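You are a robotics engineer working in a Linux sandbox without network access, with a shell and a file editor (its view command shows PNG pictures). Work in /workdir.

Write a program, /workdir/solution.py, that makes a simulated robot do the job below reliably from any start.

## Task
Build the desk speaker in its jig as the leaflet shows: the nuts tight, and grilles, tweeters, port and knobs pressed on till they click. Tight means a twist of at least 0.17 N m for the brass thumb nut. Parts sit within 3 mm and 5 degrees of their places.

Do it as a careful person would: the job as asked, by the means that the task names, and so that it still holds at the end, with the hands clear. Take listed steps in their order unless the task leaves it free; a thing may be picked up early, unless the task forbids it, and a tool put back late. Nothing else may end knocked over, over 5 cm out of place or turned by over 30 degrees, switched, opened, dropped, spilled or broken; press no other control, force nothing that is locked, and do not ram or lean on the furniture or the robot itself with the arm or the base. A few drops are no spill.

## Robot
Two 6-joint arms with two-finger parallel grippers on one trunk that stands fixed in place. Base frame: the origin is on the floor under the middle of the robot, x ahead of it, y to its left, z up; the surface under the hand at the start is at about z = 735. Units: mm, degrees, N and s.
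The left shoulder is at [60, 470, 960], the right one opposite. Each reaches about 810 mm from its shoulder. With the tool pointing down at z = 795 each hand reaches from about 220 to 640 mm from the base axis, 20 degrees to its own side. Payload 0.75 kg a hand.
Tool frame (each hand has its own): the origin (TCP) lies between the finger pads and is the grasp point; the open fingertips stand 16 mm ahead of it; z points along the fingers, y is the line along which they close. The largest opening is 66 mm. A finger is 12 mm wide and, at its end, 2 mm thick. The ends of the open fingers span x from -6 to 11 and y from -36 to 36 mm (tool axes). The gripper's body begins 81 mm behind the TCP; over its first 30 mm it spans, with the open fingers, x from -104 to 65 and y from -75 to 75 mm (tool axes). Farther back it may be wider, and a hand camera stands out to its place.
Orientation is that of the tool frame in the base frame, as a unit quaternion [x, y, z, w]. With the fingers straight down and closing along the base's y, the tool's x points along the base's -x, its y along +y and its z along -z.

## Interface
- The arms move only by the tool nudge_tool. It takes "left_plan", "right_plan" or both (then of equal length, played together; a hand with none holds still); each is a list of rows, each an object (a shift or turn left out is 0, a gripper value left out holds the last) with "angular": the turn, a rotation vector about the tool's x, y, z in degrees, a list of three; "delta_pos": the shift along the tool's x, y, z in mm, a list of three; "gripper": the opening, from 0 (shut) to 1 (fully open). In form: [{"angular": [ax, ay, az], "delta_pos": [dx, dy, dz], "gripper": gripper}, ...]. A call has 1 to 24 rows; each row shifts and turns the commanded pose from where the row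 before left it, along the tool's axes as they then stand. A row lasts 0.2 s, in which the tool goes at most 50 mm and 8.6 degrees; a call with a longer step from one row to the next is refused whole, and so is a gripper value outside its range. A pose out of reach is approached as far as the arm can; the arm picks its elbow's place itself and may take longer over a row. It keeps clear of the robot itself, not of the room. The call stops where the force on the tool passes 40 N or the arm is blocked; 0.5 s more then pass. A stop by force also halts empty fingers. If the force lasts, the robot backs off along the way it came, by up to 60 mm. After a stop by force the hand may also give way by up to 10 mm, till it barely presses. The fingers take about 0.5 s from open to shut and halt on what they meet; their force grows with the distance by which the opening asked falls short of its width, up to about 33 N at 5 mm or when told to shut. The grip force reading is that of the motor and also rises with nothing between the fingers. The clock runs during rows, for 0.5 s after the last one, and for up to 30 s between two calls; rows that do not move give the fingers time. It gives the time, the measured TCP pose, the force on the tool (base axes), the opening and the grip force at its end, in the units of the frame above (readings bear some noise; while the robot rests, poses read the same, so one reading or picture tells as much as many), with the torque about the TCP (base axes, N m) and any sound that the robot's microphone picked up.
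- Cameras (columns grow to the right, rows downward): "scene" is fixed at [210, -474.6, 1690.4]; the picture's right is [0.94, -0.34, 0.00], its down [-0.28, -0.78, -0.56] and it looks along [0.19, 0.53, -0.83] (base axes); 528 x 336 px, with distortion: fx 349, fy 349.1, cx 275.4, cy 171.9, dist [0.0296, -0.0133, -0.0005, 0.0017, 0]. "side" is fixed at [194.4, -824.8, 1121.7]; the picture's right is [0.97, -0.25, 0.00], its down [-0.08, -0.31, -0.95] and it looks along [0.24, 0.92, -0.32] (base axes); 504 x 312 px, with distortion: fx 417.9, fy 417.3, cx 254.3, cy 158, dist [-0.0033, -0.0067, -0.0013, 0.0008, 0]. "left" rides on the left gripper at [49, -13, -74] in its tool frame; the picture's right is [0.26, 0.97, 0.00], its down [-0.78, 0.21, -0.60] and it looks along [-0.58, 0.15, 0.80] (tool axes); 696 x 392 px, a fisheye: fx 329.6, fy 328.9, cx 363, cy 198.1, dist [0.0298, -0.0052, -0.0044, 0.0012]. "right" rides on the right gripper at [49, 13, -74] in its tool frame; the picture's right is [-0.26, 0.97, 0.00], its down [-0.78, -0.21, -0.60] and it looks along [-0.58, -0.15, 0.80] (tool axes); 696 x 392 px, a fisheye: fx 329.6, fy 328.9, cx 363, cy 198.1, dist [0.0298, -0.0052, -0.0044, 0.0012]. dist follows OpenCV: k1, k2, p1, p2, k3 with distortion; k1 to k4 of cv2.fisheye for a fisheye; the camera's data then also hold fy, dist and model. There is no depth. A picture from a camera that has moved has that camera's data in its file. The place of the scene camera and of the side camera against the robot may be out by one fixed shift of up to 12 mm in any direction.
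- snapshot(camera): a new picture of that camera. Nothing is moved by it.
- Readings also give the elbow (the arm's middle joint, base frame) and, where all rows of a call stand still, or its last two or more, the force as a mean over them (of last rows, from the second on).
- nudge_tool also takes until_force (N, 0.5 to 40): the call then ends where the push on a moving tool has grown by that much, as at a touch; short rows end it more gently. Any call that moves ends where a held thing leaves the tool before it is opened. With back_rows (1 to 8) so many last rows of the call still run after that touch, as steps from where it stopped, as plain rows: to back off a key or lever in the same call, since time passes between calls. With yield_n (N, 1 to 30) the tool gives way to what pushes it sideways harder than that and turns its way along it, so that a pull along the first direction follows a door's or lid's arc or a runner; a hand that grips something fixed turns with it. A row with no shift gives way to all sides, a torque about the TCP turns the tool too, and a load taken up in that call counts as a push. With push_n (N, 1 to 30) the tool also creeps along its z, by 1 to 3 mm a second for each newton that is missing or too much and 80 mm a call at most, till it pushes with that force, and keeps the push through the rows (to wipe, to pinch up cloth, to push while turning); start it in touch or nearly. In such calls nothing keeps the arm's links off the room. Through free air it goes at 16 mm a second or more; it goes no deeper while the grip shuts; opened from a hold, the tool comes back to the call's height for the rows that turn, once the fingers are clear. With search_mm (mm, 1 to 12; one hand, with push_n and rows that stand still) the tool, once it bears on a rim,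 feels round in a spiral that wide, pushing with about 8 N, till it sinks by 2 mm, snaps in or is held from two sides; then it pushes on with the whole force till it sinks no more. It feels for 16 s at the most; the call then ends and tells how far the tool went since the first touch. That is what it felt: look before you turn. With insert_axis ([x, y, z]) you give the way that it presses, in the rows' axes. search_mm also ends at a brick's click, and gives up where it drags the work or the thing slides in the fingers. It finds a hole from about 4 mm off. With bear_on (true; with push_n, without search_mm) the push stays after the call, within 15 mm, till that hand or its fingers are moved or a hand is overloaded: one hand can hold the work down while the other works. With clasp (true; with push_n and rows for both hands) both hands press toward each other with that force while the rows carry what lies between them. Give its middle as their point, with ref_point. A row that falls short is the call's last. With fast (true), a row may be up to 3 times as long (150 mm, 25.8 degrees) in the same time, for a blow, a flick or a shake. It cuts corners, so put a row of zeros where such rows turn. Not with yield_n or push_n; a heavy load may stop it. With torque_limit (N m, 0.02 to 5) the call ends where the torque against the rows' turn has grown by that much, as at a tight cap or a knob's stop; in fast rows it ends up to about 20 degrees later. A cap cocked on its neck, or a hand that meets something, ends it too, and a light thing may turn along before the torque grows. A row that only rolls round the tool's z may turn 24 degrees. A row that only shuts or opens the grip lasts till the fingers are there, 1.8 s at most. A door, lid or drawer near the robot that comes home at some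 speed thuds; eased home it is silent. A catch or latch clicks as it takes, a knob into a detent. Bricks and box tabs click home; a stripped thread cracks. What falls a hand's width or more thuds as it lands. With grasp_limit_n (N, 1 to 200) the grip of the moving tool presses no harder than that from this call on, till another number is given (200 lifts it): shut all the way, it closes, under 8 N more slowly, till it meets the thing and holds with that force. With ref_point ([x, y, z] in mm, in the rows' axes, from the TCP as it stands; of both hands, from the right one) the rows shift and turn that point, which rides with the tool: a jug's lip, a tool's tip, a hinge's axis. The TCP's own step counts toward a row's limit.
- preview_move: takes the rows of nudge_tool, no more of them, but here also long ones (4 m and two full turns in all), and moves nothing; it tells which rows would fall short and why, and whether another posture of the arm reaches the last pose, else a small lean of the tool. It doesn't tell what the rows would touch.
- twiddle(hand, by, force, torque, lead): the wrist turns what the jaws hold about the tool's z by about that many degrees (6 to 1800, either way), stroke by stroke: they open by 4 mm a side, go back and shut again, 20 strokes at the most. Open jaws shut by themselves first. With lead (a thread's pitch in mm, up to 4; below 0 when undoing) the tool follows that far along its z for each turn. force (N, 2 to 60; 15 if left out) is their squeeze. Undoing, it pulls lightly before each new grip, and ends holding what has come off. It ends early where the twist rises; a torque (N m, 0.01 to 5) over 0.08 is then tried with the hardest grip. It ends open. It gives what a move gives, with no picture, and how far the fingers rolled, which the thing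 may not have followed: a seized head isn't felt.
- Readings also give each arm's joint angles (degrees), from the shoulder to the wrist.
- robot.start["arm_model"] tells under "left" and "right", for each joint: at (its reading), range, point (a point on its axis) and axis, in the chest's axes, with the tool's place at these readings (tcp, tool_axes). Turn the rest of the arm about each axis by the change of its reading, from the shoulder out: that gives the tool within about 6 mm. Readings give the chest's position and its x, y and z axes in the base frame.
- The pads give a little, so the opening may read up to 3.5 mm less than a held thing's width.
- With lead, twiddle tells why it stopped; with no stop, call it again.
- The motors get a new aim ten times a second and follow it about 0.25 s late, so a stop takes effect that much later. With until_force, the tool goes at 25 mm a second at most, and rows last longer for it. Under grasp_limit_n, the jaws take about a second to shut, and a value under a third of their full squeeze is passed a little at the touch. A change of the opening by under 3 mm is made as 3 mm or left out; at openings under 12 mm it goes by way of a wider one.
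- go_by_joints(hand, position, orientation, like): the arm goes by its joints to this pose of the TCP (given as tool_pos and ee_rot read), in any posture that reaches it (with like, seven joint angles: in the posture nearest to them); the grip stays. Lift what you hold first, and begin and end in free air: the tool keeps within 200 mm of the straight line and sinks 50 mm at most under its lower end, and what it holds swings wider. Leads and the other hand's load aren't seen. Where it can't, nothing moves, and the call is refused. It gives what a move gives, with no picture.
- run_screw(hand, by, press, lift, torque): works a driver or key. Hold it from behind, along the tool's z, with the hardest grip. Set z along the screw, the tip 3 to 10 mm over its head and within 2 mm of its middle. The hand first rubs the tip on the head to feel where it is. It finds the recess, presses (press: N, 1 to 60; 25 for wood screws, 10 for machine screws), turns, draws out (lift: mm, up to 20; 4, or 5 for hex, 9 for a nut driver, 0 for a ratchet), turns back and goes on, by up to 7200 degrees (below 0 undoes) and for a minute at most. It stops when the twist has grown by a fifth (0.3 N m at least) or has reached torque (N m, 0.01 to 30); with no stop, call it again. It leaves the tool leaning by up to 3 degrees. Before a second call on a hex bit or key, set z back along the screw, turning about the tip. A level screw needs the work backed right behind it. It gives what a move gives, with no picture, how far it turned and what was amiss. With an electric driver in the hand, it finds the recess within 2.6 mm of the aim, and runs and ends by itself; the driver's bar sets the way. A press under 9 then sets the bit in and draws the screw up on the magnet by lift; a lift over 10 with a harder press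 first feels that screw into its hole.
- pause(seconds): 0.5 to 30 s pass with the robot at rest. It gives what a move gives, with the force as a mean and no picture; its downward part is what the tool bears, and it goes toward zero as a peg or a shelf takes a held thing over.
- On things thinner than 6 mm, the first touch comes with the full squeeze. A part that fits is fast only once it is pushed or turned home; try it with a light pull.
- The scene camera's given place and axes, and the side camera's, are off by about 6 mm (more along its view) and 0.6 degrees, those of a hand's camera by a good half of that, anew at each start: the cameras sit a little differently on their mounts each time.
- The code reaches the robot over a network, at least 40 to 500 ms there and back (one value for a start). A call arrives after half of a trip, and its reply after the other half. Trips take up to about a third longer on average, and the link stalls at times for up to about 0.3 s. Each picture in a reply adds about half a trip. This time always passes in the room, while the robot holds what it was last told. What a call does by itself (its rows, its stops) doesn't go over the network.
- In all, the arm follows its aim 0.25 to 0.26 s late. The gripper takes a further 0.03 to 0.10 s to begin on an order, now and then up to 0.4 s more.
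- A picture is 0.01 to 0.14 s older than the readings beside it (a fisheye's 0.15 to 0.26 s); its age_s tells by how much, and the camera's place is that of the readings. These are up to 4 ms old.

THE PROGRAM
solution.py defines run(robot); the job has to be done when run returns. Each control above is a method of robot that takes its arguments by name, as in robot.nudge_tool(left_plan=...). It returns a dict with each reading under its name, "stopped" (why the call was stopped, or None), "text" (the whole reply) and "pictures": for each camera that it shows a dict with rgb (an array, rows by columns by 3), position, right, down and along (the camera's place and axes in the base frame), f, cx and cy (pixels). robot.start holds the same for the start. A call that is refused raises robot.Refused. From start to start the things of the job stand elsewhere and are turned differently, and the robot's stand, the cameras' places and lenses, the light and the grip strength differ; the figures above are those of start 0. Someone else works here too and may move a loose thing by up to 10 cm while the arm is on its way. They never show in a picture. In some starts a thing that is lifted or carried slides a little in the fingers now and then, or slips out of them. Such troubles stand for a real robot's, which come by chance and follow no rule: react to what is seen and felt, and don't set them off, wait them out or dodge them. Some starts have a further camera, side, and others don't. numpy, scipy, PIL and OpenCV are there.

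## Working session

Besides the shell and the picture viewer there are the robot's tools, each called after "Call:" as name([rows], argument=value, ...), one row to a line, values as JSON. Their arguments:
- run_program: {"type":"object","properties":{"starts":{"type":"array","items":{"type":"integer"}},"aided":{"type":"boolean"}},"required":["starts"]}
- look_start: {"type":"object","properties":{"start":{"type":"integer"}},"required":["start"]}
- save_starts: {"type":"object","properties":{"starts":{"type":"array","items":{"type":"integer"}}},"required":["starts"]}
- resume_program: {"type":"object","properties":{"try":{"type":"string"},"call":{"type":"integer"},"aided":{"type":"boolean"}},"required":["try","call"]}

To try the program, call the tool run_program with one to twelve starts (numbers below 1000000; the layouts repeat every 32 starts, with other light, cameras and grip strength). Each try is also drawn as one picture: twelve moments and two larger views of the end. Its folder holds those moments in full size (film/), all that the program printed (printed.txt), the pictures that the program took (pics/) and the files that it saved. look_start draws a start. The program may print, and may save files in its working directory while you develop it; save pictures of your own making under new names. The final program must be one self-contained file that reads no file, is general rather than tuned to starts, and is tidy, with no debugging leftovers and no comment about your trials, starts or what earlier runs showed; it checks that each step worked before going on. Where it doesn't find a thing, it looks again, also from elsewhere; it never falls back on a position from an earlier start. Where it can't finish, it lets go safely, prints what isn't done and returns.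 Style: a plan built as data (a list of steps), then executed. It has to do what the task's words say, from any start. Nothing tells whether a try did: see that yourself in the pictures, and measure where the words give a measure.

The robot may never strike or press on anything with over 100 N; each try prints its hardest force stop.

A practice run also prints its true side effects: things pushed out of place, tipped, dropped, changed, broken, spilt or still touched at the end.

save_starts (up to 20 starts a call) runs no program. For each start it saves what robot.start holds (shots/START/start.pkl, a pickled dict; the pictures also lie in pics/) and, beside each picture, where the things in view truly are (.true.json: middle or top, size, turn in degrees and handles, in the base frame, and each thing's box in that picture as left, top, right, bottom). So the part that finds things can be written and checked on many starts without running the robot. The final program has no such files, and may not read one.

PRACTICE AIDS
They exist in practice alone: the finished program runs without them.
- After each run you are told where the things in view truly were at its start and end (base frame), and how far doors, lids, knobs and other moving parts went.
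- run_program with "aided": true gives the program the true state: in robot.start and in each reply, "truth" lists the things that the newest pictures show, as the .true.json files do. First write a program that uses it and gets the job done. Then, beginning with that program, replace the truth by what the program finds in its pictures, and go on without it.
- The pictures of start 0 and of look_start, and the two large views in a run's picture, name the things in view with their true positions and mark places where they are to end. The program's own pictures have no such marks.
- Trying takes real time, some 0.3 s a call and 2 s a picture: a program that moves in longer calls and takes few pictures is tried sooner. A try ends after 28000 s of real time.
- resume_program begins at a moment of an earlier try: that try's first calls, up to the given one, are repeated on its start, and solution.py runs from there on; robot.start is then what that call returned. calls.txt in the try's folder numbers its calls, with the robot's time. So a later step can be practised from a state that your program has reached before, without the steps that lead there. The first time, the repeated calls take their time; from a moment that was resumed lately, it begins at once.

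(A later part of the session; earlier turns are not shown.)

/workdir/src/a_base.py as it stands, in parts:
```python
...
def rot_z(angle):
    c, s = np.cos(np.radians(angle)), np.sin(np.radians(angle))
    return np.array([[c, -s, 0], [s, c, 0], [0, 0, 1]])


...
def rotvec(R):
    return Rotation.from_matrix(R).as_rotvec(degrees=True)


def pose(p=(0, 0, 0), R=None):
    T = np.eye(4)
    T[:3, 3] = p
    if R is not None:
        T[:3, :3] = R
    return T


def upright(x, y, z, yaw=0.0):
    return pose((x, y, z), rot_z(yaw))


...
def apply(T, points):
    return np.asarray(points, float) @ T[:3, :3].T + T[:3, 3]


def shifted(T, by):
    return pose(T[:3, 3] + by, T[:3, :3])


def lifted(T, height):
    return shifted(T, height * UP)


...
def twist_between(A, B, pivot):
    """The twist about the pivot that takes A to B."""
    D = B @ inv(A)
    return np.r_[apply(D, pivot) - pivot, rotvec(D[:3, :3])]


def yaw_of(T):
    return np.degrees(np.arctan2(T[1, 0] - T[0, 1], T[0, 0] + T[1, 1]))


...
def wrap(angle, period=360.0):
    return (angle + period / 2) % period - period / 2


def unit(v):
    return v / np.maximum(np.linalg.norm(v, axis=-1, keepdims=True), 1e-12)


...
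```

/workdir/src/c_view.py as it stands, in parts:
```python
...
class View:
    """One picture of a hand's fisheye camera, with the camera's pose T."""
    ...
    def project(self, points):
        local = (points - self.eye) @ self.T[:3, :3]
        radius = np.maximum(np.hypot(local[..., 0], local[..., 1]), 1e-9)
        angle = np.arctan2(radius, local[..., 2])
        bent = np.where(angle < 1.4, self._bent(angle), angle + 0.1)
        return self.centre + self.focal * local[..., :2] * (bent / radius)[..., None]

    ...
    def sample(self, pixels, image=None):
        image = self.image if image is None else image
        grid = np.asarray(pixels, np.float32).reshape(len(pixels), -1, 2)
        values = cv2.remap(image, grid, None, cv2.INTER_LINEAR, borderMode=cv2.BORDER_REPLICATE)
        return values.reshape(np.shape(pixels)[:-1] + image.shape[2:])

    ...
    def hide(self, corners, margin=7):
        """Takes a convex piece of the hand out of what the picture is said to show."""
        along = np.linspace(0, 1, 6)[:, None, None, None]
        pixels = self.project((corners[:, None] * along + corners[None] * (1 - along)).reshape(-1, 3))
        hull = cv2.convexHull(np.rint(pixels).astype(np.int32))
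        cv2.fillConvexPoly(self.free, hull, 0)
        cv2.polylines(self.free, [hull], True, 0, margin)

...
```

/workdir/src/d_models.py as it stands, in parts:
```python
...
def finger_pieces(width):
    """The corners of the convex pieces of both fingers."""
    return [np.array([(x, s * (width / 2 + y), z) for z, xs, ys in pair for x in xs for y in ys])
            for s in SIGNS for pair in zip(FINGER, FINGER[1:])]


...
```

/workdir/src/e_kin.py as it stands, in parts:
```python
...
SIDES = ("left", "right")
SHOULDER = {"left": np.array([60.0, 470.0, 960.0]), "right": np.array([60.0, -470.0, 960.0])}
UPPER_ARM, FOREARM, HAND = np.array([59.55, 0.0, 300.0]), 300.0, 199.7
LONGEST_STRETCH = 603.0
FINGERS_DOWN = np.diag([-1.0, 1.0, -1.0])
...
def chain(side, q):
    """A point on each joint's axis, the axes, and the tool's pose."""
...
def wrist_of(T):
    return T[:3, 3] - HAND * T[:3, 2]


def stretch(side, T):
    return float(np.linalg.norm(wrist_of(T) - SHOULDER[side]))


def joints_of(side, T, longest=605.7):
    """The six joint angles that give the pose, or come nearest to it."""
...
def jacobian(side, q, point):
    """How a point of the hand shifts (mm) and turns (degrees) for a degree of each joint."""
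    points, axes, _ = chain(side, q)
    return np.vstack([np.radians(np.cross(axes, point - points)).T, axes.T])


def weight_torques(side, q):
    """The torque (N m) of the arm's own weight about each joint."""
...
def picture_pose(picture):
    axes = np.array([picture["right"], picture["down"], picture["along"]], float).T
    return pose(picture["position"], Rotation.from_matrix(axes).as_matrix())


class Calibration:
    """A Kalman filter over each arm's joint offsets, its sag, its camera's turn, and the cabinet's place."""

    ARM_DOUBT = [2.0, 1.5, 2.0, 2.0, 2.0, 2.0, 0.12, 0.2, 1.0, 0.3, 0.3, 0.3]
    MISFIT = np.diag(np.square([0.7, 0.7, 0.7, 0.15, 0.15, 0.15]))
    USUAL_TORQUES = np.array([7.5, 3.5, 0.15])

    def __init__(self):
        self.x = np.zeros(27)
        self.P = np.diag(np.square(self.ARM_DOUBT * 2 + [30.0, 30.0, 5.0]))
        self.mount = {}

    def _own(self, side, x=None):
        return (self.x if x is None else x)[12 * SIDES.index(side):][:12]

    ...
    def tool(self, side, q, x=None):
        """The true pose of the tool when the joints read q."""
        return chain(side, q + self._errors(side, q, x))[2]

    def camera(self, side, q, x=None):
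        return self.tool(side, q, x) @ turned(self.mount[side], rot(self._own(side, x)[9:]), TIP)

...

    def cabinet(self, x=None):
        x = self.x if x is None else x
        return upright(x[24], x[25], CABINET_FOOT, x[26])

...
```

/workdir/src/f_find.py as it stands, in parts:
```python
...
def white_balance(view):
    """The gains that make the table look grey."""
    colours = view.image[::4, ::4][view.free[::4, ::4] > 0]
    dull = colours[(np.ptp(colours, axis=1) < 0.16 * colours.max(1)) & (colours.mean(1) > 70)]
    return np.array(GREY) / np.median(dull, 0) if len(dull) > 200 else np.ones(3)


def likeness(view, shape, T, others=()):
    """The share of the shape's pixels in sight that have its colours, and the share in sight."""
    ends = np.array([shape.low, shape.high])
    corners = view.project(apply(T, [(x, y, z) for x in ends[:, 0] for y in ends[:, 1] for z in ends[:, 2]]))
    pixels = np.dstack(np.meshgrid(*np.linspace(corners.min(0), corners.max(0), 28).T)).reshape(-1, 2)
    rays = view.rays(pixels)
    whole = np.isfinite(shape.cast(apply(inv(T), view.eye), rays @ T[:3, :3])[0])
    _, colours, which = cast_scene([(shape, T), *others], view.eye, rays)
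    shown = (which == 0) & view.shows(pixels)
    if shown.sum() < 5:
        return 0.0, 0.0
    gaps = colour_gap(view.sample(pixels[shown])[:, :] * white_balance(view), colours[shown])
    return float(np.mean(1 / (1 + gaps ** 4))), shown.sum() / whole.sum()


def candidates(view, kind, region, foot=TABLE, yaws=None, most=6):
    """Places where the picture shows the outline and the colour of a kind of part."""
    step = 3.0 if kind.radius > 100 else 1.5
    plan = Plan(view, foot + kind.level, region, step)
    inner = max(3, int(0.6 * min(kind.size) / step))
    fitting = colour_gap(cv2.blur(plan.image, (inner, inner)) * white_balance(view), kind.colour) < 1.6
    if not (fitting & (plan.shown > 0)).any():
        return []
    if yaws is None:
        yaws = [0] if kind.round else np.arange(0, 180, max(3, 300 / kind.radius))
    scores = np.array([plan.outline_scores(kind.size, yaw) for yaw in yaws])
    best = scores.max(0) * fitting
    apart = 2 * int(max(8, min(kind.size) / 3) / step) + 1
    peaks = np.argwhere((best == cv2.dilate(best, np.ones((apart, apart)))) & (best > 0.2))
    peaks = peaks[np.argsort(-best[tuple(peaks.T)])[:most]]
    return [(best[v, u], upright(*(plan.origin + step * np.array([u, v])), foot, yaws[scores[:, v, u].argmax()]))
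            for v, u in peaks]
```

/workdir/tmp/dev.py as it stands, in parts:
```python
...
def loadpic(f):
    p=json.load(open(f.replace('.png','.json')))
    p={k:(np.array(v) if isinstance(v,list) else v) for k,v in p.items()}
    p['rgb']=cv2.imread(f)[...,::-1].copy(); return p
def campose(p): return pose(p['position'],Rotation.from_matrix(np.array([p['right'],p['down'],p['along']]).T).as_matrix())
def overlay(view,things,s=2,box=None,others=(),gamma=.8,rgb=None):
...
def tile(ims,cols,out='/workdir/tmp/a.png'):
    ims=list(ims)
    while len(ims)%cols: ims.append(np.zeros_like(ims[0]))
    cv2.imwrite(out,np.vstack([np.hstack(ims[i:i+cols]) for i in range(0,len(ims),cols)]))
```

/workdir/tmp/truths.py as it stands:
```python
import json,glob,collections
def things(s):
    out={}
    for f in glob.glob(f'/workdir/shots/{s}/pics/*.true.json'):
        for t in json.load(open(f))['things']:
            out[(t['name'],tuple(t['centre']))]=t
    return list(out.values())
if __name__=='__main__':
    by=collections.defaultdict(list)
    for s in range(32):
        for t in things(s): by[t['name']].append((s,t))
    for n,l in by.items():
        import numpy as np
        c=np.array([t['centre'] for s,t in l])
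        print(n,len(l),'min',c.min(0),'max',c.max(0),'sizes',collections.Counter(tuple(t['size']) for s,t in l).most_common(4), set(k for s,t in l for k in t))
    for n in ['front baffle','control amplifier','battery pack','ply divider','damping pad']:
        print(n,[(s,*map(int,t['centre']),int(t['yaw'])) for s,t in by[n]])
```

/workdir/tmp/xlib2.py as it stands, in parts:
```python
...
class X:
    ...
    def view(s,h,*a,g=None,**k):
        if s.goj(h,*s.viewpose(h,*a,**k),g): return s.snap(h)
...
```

```bash
cd /workdir/tmp; cat > r3.py <<'E'
from dev import *
from truths import things
def mk(cal,h,p,q,w=66):
    v=View(p,cal.camera(h,q)); tool=cal.tool(h,q)
    for c in finger_pieces(w): v.hide(apply(tool,c))
    return v
SV=pickle.load(open('sv.pkl','rb'))
NAMES={'amplifier':'control amplifier','battery':'battery pack','divider':'ply divider','pad':'damping pad','baffle':'front baffle','nut':'brass thumb nut','driver':'full range driver','grille':'driver grille','tweeter':'small tweeter'}
FOOT={'baffle':755,'divider':740}
OUT=[]
for s in map(int,sys.argv[1:]):
    cal=Calibration(); cal.x,cal.P,cal.mount,P=SV[s]; C=cal.cabinet(); cx,cy=C[:2,3]
    region=((cx-270,cx+170),(cy-560,cy+530)); tr=things(s)
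    for k in (0,1,4,7,6,9):
        h,p,q=P[k]; v=mk(cal,h,p,q); t=time.time()
        for kind in (BAFFLE,AMPLIFIER,BATTERY,DIVIDER,PAD,NUT,DRIVER,GRILLE,TWEETER,PORT,KNOB):
            for sc,T in candidates(v,kind,region,FOOT.get(kind.name,TABLE),most=8):
                best=None
                for yaw in ((0,180) if kind.period==360 else (0,)):
                    f=v.fit(kind.shape,T@upright(0,0,0,yaw),[5,5,1.5,.3,.3,.01 if kind.round else 6],None,[(CABINET.shape,C)],(4,3,2))
                    l,sh=likeness(v,kind.shape,f.T,[(CABINET.shape,C)])
                    if best is None or f.share*l>best[0].share*best[1]: best=f,l,sh
                f,l,sh=best
                d=min([np.linalg.norm(f.T[:2,3]-u['centre'][:2]) for u in tr if u['name']==NAMES.get(kind.name)]+[999])
                other=min([(np.linalg.norm(f.T[:2,3]-u['centre'][:2]),u['name']) for u in tr])
                OUT.append((s,k,kind.name,sc,f.share,f.count,l,sh,d,f.T[:3,3]-[cx,cy,0],other,np.linalg.norm(f.T[:3,3]-v.eye)))
        print(s,k,time.time()-t)
pickle.dump(OUT,open(f'det{sys.argv[1]}.pkl','wb'))
E
(python3 r3.py 0 5 16 > /dev/null & python3 r3.py 2 9 23 | head -4; wait); cat > r4.py <<'E'
from dev import *
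O=sum((pickle.load(open(f,'rb')) for f in glob.glob('det*.pkl')),[])
for n in dict.fromkeys(o[2] for o in O):
    T=[o for o in O if o[2]==n and o[8]<14]; F=[o for o in O if o[2]==n and o[8]>=14]
    q=lambda o:o[4]*o[6]*min(1,o[7]/.7)
    print(n,len(T),len(F))
    if T: print('  true q',np.percentile([q(o) for o in T],[0,10,25,50,100]),'share',np.median([o[4] for o in T]).round(2),'like',np.median([o[6] for o in T]).round(2),'sc',np.percentile([o[3] for o in T],[0,10,50]))
    F.sort(key=lambda o:-q(o)); print('  false',[(o[0],round(float(q(o)),2),*o[9][:2].astype(int).tolist()) for o in F[:(26 if n in('port','knob') else 9)]])
E
python3 r4.py
```

```text
2 0 4.397477149963379
2 1 4.007871866226196
2 4 4.110581636428833
2 7 4.238434076309204
baffle 17 257
  true q [0.2  0.47 0.69 0.79 0.91] share 0.89 like 0.95 sc [0.29 0.36 0.7 ]
  false [(0, 0.33, -71, 402), (16, 0.32, -68, 240), (23, 0.28, 24, -6), (9, 0.28, 83, 313), (2, 0.27, -103, 411), (5, 0.26, -172, 346), (23, 0.26, -4, 254), (2, 0.26, -172, 340), (9, 0.26, 76, 323)]
amplifier 15 273
  true q [0.19 0.21 0.26 0.33 0.47] share 0.47 like 0.66 sc [0.45 0.47 0.54]
  false [(0, 0.27, 49, -441), (0, 0.26, -178, -374), (9, 0.25, 60, -395), (9, 0.24, -100, -484), (0, 0.24, 57, -467), (16, 0.23, -163, -444), (2, 0.23, 64, -401), (9, 0.23, 143, -55), (0, 0.22, -17, -252)]
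battery 17 271
  true q [0.17 0.23 0.39 0.47 0.58] share 0.66 like 0.7 sc [0.37 0.44 0.8 ]
  false [(9, 0.19, 131, -60), (9, 0.16, 151, -13), (2, 0.15, -155, -13), (16, 0.15, 129, -13), (9, 0.15, 128, 0), (2, 0.15, 128, 104), (16, 0.15, -122, 161), (0, 0.14, 131, 149), (2, 0.14, 128, 92)]
divider 17 271
  true q [0.38 0.43 0.54 0.61 0.75] share 0.75 like 0.81 sc [0.79 0.81 0.92]
  false [(23, 0.66, 93, 148), (9, 0.64, 148, 375), (2, 0.55, 129, 397), (16, 0.55, 138, 428), (2, 0.55, 138, 419), (2, 0.54, 142, 430), (23, 0.52, 87, 128), (0, 0.49, 147, 366), (5, 0.47, 131, 443)]
pad 22 266
  true q [0.42 0.58 0.65 0.71 0.92] share 0.73 like 0.96 sc [0.47 0.57 0.86]
  false [(9, 0.66, 61, 431), (16, 0.57, -99, 212), (5, 0.56, -24, 62), (16, 0.54, -114, 430), (23, 0.53, -25, -83), (2, 0.52, -19, 55), (16, 0.52, -97, 446), (16, 0.52, -98, 446), (23, 0.52, 14, -47)]
nut 62 226
  true q [0.3  0.59 0.7  0.86 0.94] share 0.98 like 0.9 sc [0.54 0.68 0.91]
  false [(5, 0.45, -24, 450), (0, 0.42, 36, -559), (2, 0.42, -23, 452), (23, 0.37, -78, 142), (2, 0.36, -24, 275), (23, 0.34, 119, 305), (23, 0.33, 53, -151), (5, 0.32, 45, 451), (16, 0.32, 82, 252)]
driver 40 248
  true q [0.34 0.48 0.61 0.73 0.99] share 0.75 like 0.99 sc [0.35 0.41 0.72]
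  false [(5, 0.46, -137, -198), (0, 0.43, -180, -375), (2, 0.39, -167, -408), (23, 0.36, -10, -447), (5, 0.35, -140, -188), (16, 0.34, -158, -436), (5, 0.33, -141, -202), (23, 0.32, 29, -207), (9, 0.3, -104, -458)]
grille 32 256
  true q [0.31 0.69 0.82 0.87 0.95] share 0.94 like 0.95 sc [0.39 0.64 0.89]
  false [(16, 0.27, -92, 66), (16, 0.24, 107, -424), (5, 0.23, 45, -179), (9, 0.22, 134, -256), (16, 0.21, -8, 159), (9, 0.21, 70, -422), (9, 0.21, 73, -426), (2, 0.2, -161, -48), (2, 0.2, -199, -311)]
tweeter 22 266
  true q [0.63 0.71 0.74 0.8  0.91] share 0.83 like 0.97 sc [0.45 0.48 0.9 ]
  false [(2, 0.86, -144, -187), (5, 0.86, -167, -286), (16, 0.84, -199, -337), (9, 0.83, -196, 7), (23, 0.83, -62, -331), (5, 0.82, -168, -285), (23, 0.82, -63, -330), (2, 0.81, -143, -187), (5, 0.81, -169, -284)]
port 0 288
  false [(2, 0.87, -37, -346), (5, 0.78, 28, -186), (2, 0.77, -37, -346), (5, 0.7, 28, -187), (23, 0.65, -144, -424), (16, 0.64, -195, -210), (9, 0.63, 118, -216), (9, 0.62, 120, -219), (0, 0.61, 125, -257), (0, 0.54, 126, -254), (2, 0.49, -35, -350), (9, 0.45, -45, -197), (9, 0.4, -38, -203), (0, 0.4, -27, -268), (9, 0.38, -115, -476), (23, 0.34, 79, -248), (0, 0.33, -43, -269), (2, 0.33, -161, -419), (9, 0.31, -112, -463), (23, 0.31, 75, -267), (2, 0.3, -181, -417), (23, 0.3, -24, -467), (5, 0.28, 54, -431), (5, 0.28, 42, -361), (16, 0.27, -162, -441), (23, 0.27, -12, -467)]
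knob 0 288
  false [(2, 0.92, 151, -324), (2, 0.92, 55, -312), (0, 0.91, 57, -276), (2, 0.89, 148, -323), (0, 0.89, 58, -277), (16, 0.89, -139, -363), (0, 0.89, 57, -277), (23, 0.88, 127, -164), (2, 0.87, 151, -323), (23, 0.87, 126, -166), (23, 0.86, -141, -280), (16, 0.85, 101, -141), (5, 0.83, 25, -511), (2, 0.82, 54, -310), (9, 0.8, -54, -402), (9, 0.71, -121, -379), (9, 0.71, -54, -403), (5, 0.7, -143, -444), (9, 0.66, -121, -379), (2, 0.62, 54, -308), (23, 0.62, 127, -162), (0, 0.62, 59, -274), (16, 0.59, -139, -362), (5, 0.55, -141, -445), (0, 0.41, 117, -77), (2, 0.34, 139, -324)]
```

```bash
cd /workdir/tmp; cat > r5.py <<'E'
from dev import *
from truths import things
SV=pickle.load(open('sv.pkl','rb'))
O=sum((pickle.load(open(f,'rb')) for f in glob.glob('det*.pkl')),[])
def mk(cal,h,p,q,w=66):
    v=View(p,cal.camera(h,q)); tool=cal.tool(h,q)
    for c in finger_pieces(w): v.hide(apply(tool,c))
    return v
ims=[]
for kind in (AMPLIFIER,BATTERY,DIVIDER,PORT):
    T=[o for o in O if o[2]==kind.name and (o[8]<14 if kind is not PORT else o[4]*o[6]>.6) and o[7]>.8]; T.sort(key=lambda o:o[11])
    for o in T[:5]:
        cal=Calibration(); cal.x,cal.P,cal.mount,P=SV[o[0]]; h,p,q=P[o[1]]; v=mk(cal,h,p,q); C=cal.cabinet()
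        T0=upright(*(o[9]+[*C[:2,3],0])); 
        fs=[v.fit(kind.shape,T0@upright(0,0,0,y),[5,5,1.5,.3,.3,.01 if kind.round else 8],None,(),(4,3,2)) for y in (range(0,360,10) if not kind.round else [0])]
        f=max(fs,key=lambda f:f.share*likeness(v,kind.shape,f.T)[0]); u=v.project(apply(f.T,[0,0,kind.height/2])); R=56 if kind is DIVIDER or kind is AMPLIFIER else 40
        ims.append(cv2.resize(overlay(v,[(kind.shape,f.T)],140/R,(u[0]-R,u[1]-R,u[0]+R,u[1]+R),rgb=p['rgb']),(280,280)))
tile(ims,5)
E
python3 r5.py
```

```text
(no output)
```

View /workdir/tmp/a.png

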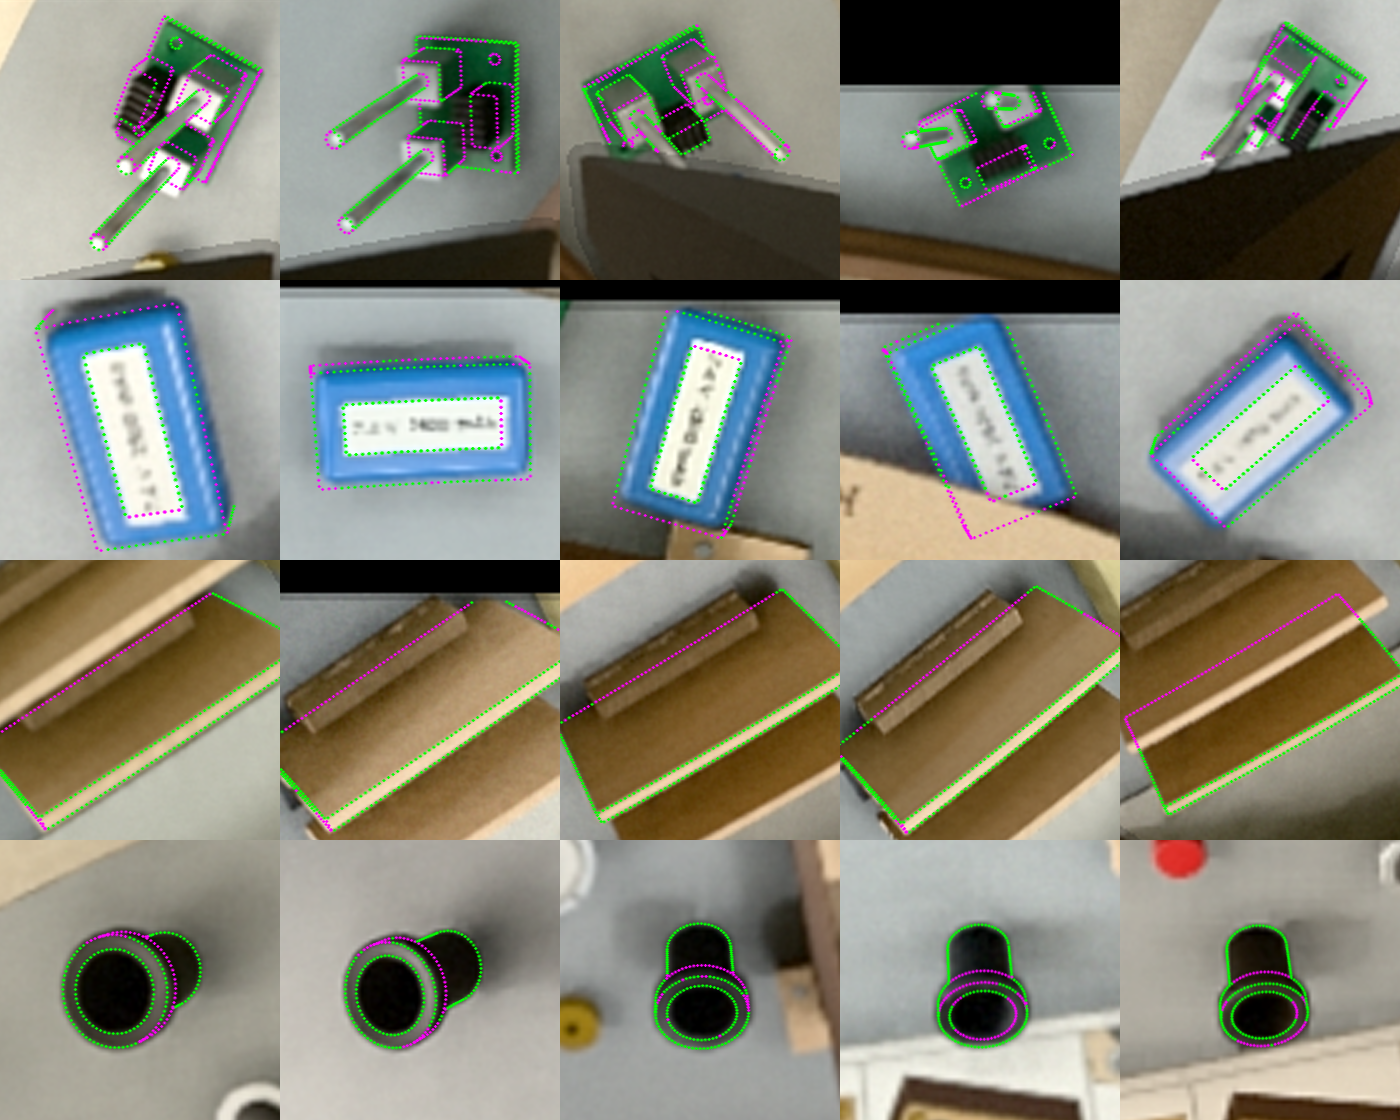

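```bash
cd /workdir/tmp; cat dims.py; cat > r6.py <<'E'
from dev import *
from truths import things
L=[]
for d in sorted(glob.glob('../runs/00[3-7]_start*')):
    s=int(d.split('start')[1]); tr=things(s)
    for f in sorted(glob.glob(d+'/pics/*_[lr]*.png')):
        p=loadpic(f); v=View(p,campose(p))
        for t in tr:
            if t['name'] in('control amplifier','battery pack'):
                c=np.array(t['centre']); u=v.project(c[None]); dd=np.linalg.norm(c-v.eye)
                if dd<260 and 40<u[0,1]<330 and 120<u[0,0]<600: L.append((t['name'],round(dd),f,u[0].round()))
for l in sorted(L,key=lambda l:l[:2]): print(l)
E
python3 r6.py | head -40
```

```text
from dev import *
def local(sh,rows):
    i=rows[:,6].astype(int); P=np.array([s[1] for s in sh.solids])[i]; isbox=np.array([s[0]=='box' for s in sh.solids])[i]
    b=(rows[:,:3]-P[:,:3])/np.where(np.abs(P[:,3:]-P[:,:3])<1e-9,1,P[:,3:]-P[:,:3])
    c=np.c_[(rows[:,:2]-P[:,:2])/np.where(P[:,3:4]==0,1,P[:,3:4]),(rows[:,2]-P[:,2])/(P[:,5]-P[:,2])]
    return i,np.where(isbox[:,None],b,c)
def unlocal(sh,i,l):
    P=np.array([s[1] for s in sh.solids])[i]; isbox=np.array([s[0]=='box' for s in sh.solids])[i]
    b=P[:,:3]+l*(P[:,3:]-P[:,:3]); c=np.c_[P[:,:2]+l[:,:2]*P[:,3:4],P[:,2]+l[:,2]*(P[:,5]-P[:,2])]
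    return np.where(isbox[:,None],b,c)
def refine(make,d,obs,fixed=(),reaches=(7,5,4,3,2,2,2),sig=3.0):
    """obs: list of dict(v,T,leeway,pivot,prior,others)"""
    d=dict(d); keys=[k for k in d if k not in fixed]; d0=dict(d)
    for reach in reaches:
        sh=make(d); alt=[make({**d,k:d[k]+.005}) for k in keys]
        A=np.eye(len(keys))/sig**2; b=np.array([d0[k]-d[k] for k in keys])/sig**2
        for o in obs:
            v=o['v']; f=v.fit(sh,o['T'],o['leeway'],o['pivot'],o.get('others',()),(reach,),o['prior']); o['T']=T=f.T; o['share']=f.share
            rows,st=v.visible_edges(sh,T,o.get('others',()),most=2000)
            if len(rows)<6: continue
            P=apply(T,rows[:,:3]); px,n=v.normals(P,rows[:,3:6]@T[:3,:3].T); off,m=v.edge_offsets(px,n,st,reach)
            pull=np.stack([((v.project(P+.1*e)-px)*n).sum(1)*10 for e in np.eye(3)],1)
            Jp=np.hstack([pull,np.radians(np.cross(P-o['pivot'],pull))])
            i,l=local(sh,rows)
            Jd=np.stack([(((unlocal(a,i,l)-rows[:,:3])/.005@T[:3,:3].T)*pull).sum(1) for a in alt],1)
            w=np.clip((m-.012)/.04,0,1)/(1+(off/(reach/2))**2)**2*min(1,200/len(rows))
            S=np.diag(1/np.square(o['leeway'])); Hpp=Jp.T@(Jp*w[:,None])+S; Hdp=Jd.T@(Jp*w[:,None]); G=Hdp@np.linalg.inv(Hpp)
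            A+=Jd.T@(Jd*w[:,None])-G@Hdp.T; b+=Jd.T@(w*off)-G@(Jp.T@(w*off)-S@twist_between(o['prior'],T,o['pivot']))
        x=np.linalg.solve(A,b)
        for k,dx in zip(keys,x): d[k]+=dx
    sd=np.sqrt(np.diag(np.linalg.inv(A)))
    print(', '.join(f'{k}={d[k]:.2f}'+(f'(±{s:.1f})' if s>.25 else '') for k,s in zip(keys,sd))); print('shares',np.array([o['share'] for o in obs]))
    return d
('battery pack', 159, '../runs/004_start0/pics/043_left.png', array([360., 112.]))
('control amplifier', 185, '../runs/004_start0/pics/041_left.png', array([359.,  76.]))
('control amplifier', 200, '../runs/004_start0/pics/039_left.png', array([353., 133.]))
```

```bash
cd /workdir; cat > src/g_arms.py <<'E'

# ---------------------------------------------------------------------------------------------
# Moving the soft arms
# ---------------------------------------------------------------------------------------------

JOINT_STIFFNESS = np.array([0.75, 4.6, 4.0, 0.18, 0.7, 0.18])
TRAVEL, GENTLE, CREEP = 32.0, 12.0, 3.5  # millimetres a row
TURN_SPEED = 6.5  # degrees a row
MOST_ROWS = 24


class Trouble(Exception):
    """Something did not go as planned."""


def joint_lag(side, q, heading):
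    """How far each joint's command has to lead it while it moves in its heading."""
    weight = weight_torques(side, q)
    sag = np.array([0, -0.14, 0, 0, 0, 0]) - weight * (0, 0.126, 0.125, 0.3, 0.2, 0)
    return sag + heading * np.array([0.15, 0.18 + 0.083 * weight[1], 0.36, 0.15, 0.17, 0.14])


def lead_for(side, q, force, point):
    """How far each joint's command has to lead it for a point of the hand to press with that force."""
    J = jacobian(side, q, apply(chain(side, q)[2], point))
    return np.degrees(J[:3].T @ force) / 1000 / JOINT_STIFFNESS


def yaw_and_tilt(T):
    R = T[:3, :3] @ FINGERS_DOWN
    return yaw_of(R), rotvec(rot_z(-yaw_of(R)) @ R)


def within_reach(side, T, longest):
    """The pose, drawn level toward the shoulder till the arm reaches it."""
    w = wrist_of(T) - SHOULDER[side]
    excess = np.hypot(w[0], w[1]) - np.sqrt(max(longest ** 2 - w[2] ** 2, 1))
    return shifted(T, -max(excess, 0) * unit(w * (1, 1, 0)))


def straight(side, A, B, longest):
    """The path from A to B. It turns the way round that keeps the last joint in its range."""
    (yaw_a, tilt_a), (yaw_b, tilt_b) = yaw_and_tilt(A), yaw_and_tilt(B)
    joints = joints_of(side, B) - joints_of(side, A)
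    turn = joints[0] - joints[5] + wrap(yaw_b - yaw_a - joints[0] + joints[5])

    def at(s):
        R = rot_z(yaw_a + s * turn) @ rot(tilt_a + s * (tilt_b - tilt_a)) @ FINGERS_DOWN
        return within_reach(side, pose(A[:3, 3] + s * (B[:3, 3] - A[:3, 3]), R), longest)
    return at


def paced(path, speed):
    """Poses along a path, one for each row, in runs that start and end softly."""
    marks = np.linspace(0, 1, 21)
    poses = [path(s) for s in marks]
    steps = [twist_between(A, B, A[:3, 3]) for A, B in zip(poses, poses[1:])]
    effort = np.cumsum([0] + [max(np.linalg.norm(step[:3]) / speed, np.linalg.norm(step[3:]) / TURN_SPEED, 1e-6)
                              for step in steps])
    runs = int(np.ceil(effort[-1] / 18))
    count = int(np.ceil(effort[-1] / runs + 1.6))
    ramp = np.minimum(np.arange(count), np.arange(count)[::-1]) + 1
    share = np.cumsum(np.minimum(ramp / 3, 1))
    return [[path(s) for s in np.interp((run + share / share[-1]) / runs * effort[-1], effort, marks)]
            for run in range(runs)]


def rows_between(A, B):
    step = inv(A) @ B
    turn = rotvec(step[:3, :3])
    count = int(max(np.linalg.norm(step[:3, 3]) / 49, np.linalg.norm(turn) / 8.5)) + 1
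    return [{"delta_pos": (rot(-turn * k / count) @ step[:3, 3] / count).tolist(), "angular": (turn / count).tolist()}
            for k in range(count)]


class Arms:
    """Takes the hands to true poses: it leads each joint by its friction and sag, and trims what is left."""

    def __init__(self, robot):
        self.robot, self.reply = robot, robot.start
        self.calibration = Calibration()
        self.given = {side: inv(self.reading(side)) @ picture_pose(robot.start["pictures"][side]) for side in SIDES}
        self.command = {side: self.joints(side) for side in SIDES}
        self.heading = {side: np.zeros(6) for side in SIDES}
        self.lag_known = dict.fromkeys(SIDES, False)
        self.command_known = dict.fromkeys(SIDES, False)
        self.load = dict.fromkeys(SIDES, (0.0, TIP))
        self.clicks = 0

    def reading(self, side):
        return pose(self.reply[side + "_tool_pos"], Rotation.from_quat(self.reply[side + "_ee_rot"]).as_matrix())

    def joints(self, side):
        return joints_of(side, self.reading(side))

    def tool(self, side):
        return self.calibration.tool(side, self.joints(side))

    def width(self, side):
        return float(self.reply[side + "_width"])

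    def force(self, side):
        return np.array(self.reply.get(side + "_mean force", self.reply[side + "_force"]), float)

    def call(self, control, **arguments):
        try:
            self.reply = getattr(self.robot, control)(**arguments)
        except self.robot.Refused as refusal:
            raise Trouble(f"{control} was refused: {refusal}") from refusal
        self.clicks += "click" in self.reply["text"]
        return self.reply

    def lose_command(self, side):
        """After a call that moved the command by itself, it is taken to be where the hand is."""
        self.command[side] = self.joints(side)
        self.command_known[side] = self.lag_known[side] = False

    def regain_command(self, side):
        """Puts the command at a known pose. The hand has to be in free air."""
        if not self.command_known[side]:
            q = self.joints(side)
            q = q + joint_lag(side, q, np.zeros(6))
            T = chain(side, q)[2]
            self.call("go_by_joints", hand=side, position=T[:3, 3].tolist(), like=list(self.reply[side + "_joint angles"]),
                      orientation=Rotation.from_matrix(T[:3, :3]).as_quat().tolist())
            self.command[side], self.command_known[side] = q, True

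    def play(self, commands, opening=None, rest=0, **options):
        """Runs each hand through its joint commands. Tells whether all rows ran."""
        plans = {}
        for side, path in commands.items():
            poses = [chain(side, q)[2] for q in (self.command[side], *path)]
            plans[side] = [row for A, B in zip(poses, poses[1:]) for row in rows_between(A, B)] or [{}]
            self.command[side] = (self.command[side], *path)[-1]
            if opening is not None:
                plans[side][0]["gripper"] = float(np.clip(opening / FULL_OPENING, 0, 1))
        length = max(map(len, plans.values())) + rest
        for first in range(0, length, MOST_ROWS):
            reply = self.call("nudge_tool", **options, **{
                side + "_plan": (rows + [{}] * (length - len(rows)))[first:first + MOST_ROWS]
                for side, rows in plans.items()})
            if reply["stopped"] or "out of reach" in reply["text"]:
                for side in plans:
                    self.lose_command(side)
                return False
        return True

    def lead(self, side, path, fine):
        """The commands that take the joints through a path of readings."""
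        def usual(q, heading):
            weight, middle = self.load[side]
            return joint_lag(side, q, heading) + lead_for(side, q, weight * UP, middle)

        reached, heading = self.joints(side), self.heading[side]
        extra = self.command[side] - reached - usual(reached, heading)
        extra = np.clip(extra, -0.4, 0.4) * (fine and self.lag_known[side])
        if not self.command_known[side]:
            self.command[side] = reached + usual(reached, 0 * heading)
        commands = []
        for q in path:
            moving = np.abs(q - reached) > 0.025
            turning = moving & (np.sign(q - reached) != heading)
            heading, extra = np.where(turning, np.sign(q - reached), heading), np.where(turning, 0, extra)
            reached = np.where(moving, q, reached)
            commands.append(q + usual(q, heading) + extra)
        self.heading[side], self.lag_known[side] = heading, fine
        return commands

    def path(self, side, A, B):
        return straight(side, A, B, self.calibration.longest(side))

    def follow(self, side, path, speed, opening=None, rest=0, **options):
        runs = paced(path, speed)
        for run in runs:
            commands = self.lead(side, [self.calibration.joints(side, T) for T in run], speed <= GENTLE)
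            if not self.play({side: commands}, opening, rest if run is runs[-1] else 0, **options):
                return False
        return True

    def go(self, side, T, speed=TRAVEL, opening=None, rest=0, **options):
        """Moves a hand straight to a true pose. Tells whether nothing stopped it."""
        return self.follow(side, self.path(side, self.tool(side), T), speed, opening, rest, **options)

    def go_both(self, goals, rest=0):
        self.play({side: self.lead(side, [self.calibration.joints(side, T) for run in paced(
            self.path(side, self.tool(side), goal), TRAVEL) for T in run], False)
            for side, goal in goals.items()}, rest=rest)

    def rise(self, side, height, speed=GENTLE, **options):
        return self.go(side, lifted(self.tool(side), height), speed, **options)

    def miss(self, side, T, point):
        """The twist about a point of the hand that is still wanting to the pose."""
        now = self.tool(side)
        return twist_between(now, T, apply(now, point))

    def settle(self, side, T, point=TIP, within=0.35, turn_within=0.4):
        """Trims the hand onto a pose: a wide miss with the whole arm, a small level one with the wrist."""
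        for _ in range(6):
            miss = self.miss(side, T, point)
            trace("miss", miss)
            if np.linalg.norm(miss[:2]) > 2.2 or abs(miss[2]) > 2.0 or np.linalg.norm(miss[3:5]) > 1.2:
                self.go(side, T, GENTLE, rest=1)
            elif np.linalg.norm(miss[:2]) > within or abs(miss[5]) > turn_within:
                q = self.joints(side)
                J = jacobian(side, q, apply(chain(side, q)[2], point))[[0, 1, 5], 3:]
                change = np.r_[0, 0, 0, np.linalg.solve(J.T @ J + 0.01 * np.eye(3), J.T @ miss[[0, 1, 5]])]
                kept = self.command[side]
                commands = self.lead(side, [q + 0.5 * change, q + change], True)
                self.play({side: [np.r_[kept[:3], command[3:]] for command in commands]}, rest=1)
            else:
                return

    def press(self, side, T, force, point, rows=8):
        """Bears down toward a pose with a force, at a point of the hand."""
        start, end = self.joints(side), self.calibration.joints(side, T)
        push = lead_for(side, end, -force * UP, point)
        heading = np.where(np.abs(push) > 0.2, np.sign(push), self.heading[side])
        goal = end + joint_lag(side, end, heading) + push
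        if not self.command_known[side]:
            self.command[side] = start + joint_lag(side, start, 0 * heading)
        self.heading[side], self.lag_known[side] = heading, False
        return self.play({side: np.linspace(self.command[side], goal, rows + 1)[1:]}, rest=3)

    def open_to(self, side, opening):
        self.play({side: []}, opening)

    def shut(self, side, squeeze):
        self.play({side: []}, 0, grasp_limit_n=squeeze)
        self.lag_known[side] = False

    def look(self, side):
        """A picture of a hand's camera. The hand has to be at rest."""
        try:
            picture = self.robot.snapshot(camera=side)["pictures"][side]
        except self.robot.Refused as refusal:
            raise Trouble(f"no picture: {refusal}") from refusal
        return HandView(self.calibration, side, picture, self.given[side], self.width(side))


class HandView(View):
    """A picture with the joint readings that it was taken at, and with the fingers masked."""

    def __init__(self, calibration, side, picture, given, width):
        self.side, self.q = side, joints_of(side, picture_pose(picture) @ inv(given))
        super().__init__(picture, calibration.camera(side, self.q))
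        self.tool = calibration.tool(side, self.q)
        for corners in finger_pieces(width):
            self.hide(apply(self.tool, corners))
        self.gains = white_balance(self)

    def recalibrate(self, calibration):
        self.T, self.tool = calibration.camera(self.side, self.q), calibration.tool(self.side, self.q)
E
python3 - <<'E'
import re
p='/workdir/src/e_kin.py'; s=open(p).read()
s=s.replace('''        self.x = np.zeros(27)
''','''        self.x = np.r_[self.ARM_GUESS * 2, 0.0, 0.0, 0.0]
''').replace('''    ARM_DOUBT =''','''    ARM_GUESS = [0, 0, 0, 0, 0, 0, 0, 0, -0.3, 0, -0.15, 0]
    ARM_DOUBT =''').replace("0.12, 0.2, 1.0, 0.3","0.12, 0.2, 0.5, 0.3")
s=s.replace('''    def cabinet(self, x=None):''','''    def longest(self, side):
        """How far the wrist truly is from the shoulder at the straightest that the elbow goes."""
        return stretch(side, chain(side, np.array([0, 0, STRAIGHTEST_ELBOW + self._own(side)[2], 0, 0, 0]))[2])

    def cabinet(self, x=None):''')
s=s.replace("LONGEST_STRETCH = 603.0","LONGEST_STRETCH, STRAIGHTEST_ELBOW = 603.0, 35.0")
open(p,'w').write(s)
p='/workdir/src/f_find.py'; s=open(p).read()
s=s.replace("view.sample(pixels[shown])[:, :] * white_balance(view)","view.sample(pixels[shown]) * view.gains").replace("* white_balance(view), kind.colour)","* view.gains, kind.colour)")
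open(p,'w').write(s)
E
grep -n "out of reach" -r runs/*/printed.txt | head -3; grep -n "stopped\|force" runs/00[5-7]*/printed.txt | head -8
```

```text
runs/004_start0/printed.txt:3:right t 5.1 err [-140.9  -51.2   22.2] [4.5 5.7 1.1] F [-3.1, -3.4, -0.6] None ['right hand out of reach, approached as far as the arm can: row 3 (row 3: the arm is stretched; short by 21.0 mm and 1.0 degrees)'] 1.69
runs/004_start0/printed.txt:13:right t 23.5 err [-153.6  -89.3  -69. ] [ 11.7 -29.9  18.8] F [-1.3, -0.5, 0.0] None ["right hand out of reach, approached as far as the arm can: row 1 (row 1: the arm can't take that pose from this posture; short by 16.0 mm and 6.0 degrees)"] 1.56
runs/004_start0/printed.txt:15:right t 26.7 err [-45.1 -75.8 -63.6] [ 18.6 -42.5  13.7] F [9.7, 5.3, -7.2] None ["right hand out of reach, approached as far as the arm can: row 1 (row 1: the arm would meet the robot's body; short by 18.0 mm and 3.0 degrees)", 'stops so far: 1, the hardest at 65 N'] 1.45
```

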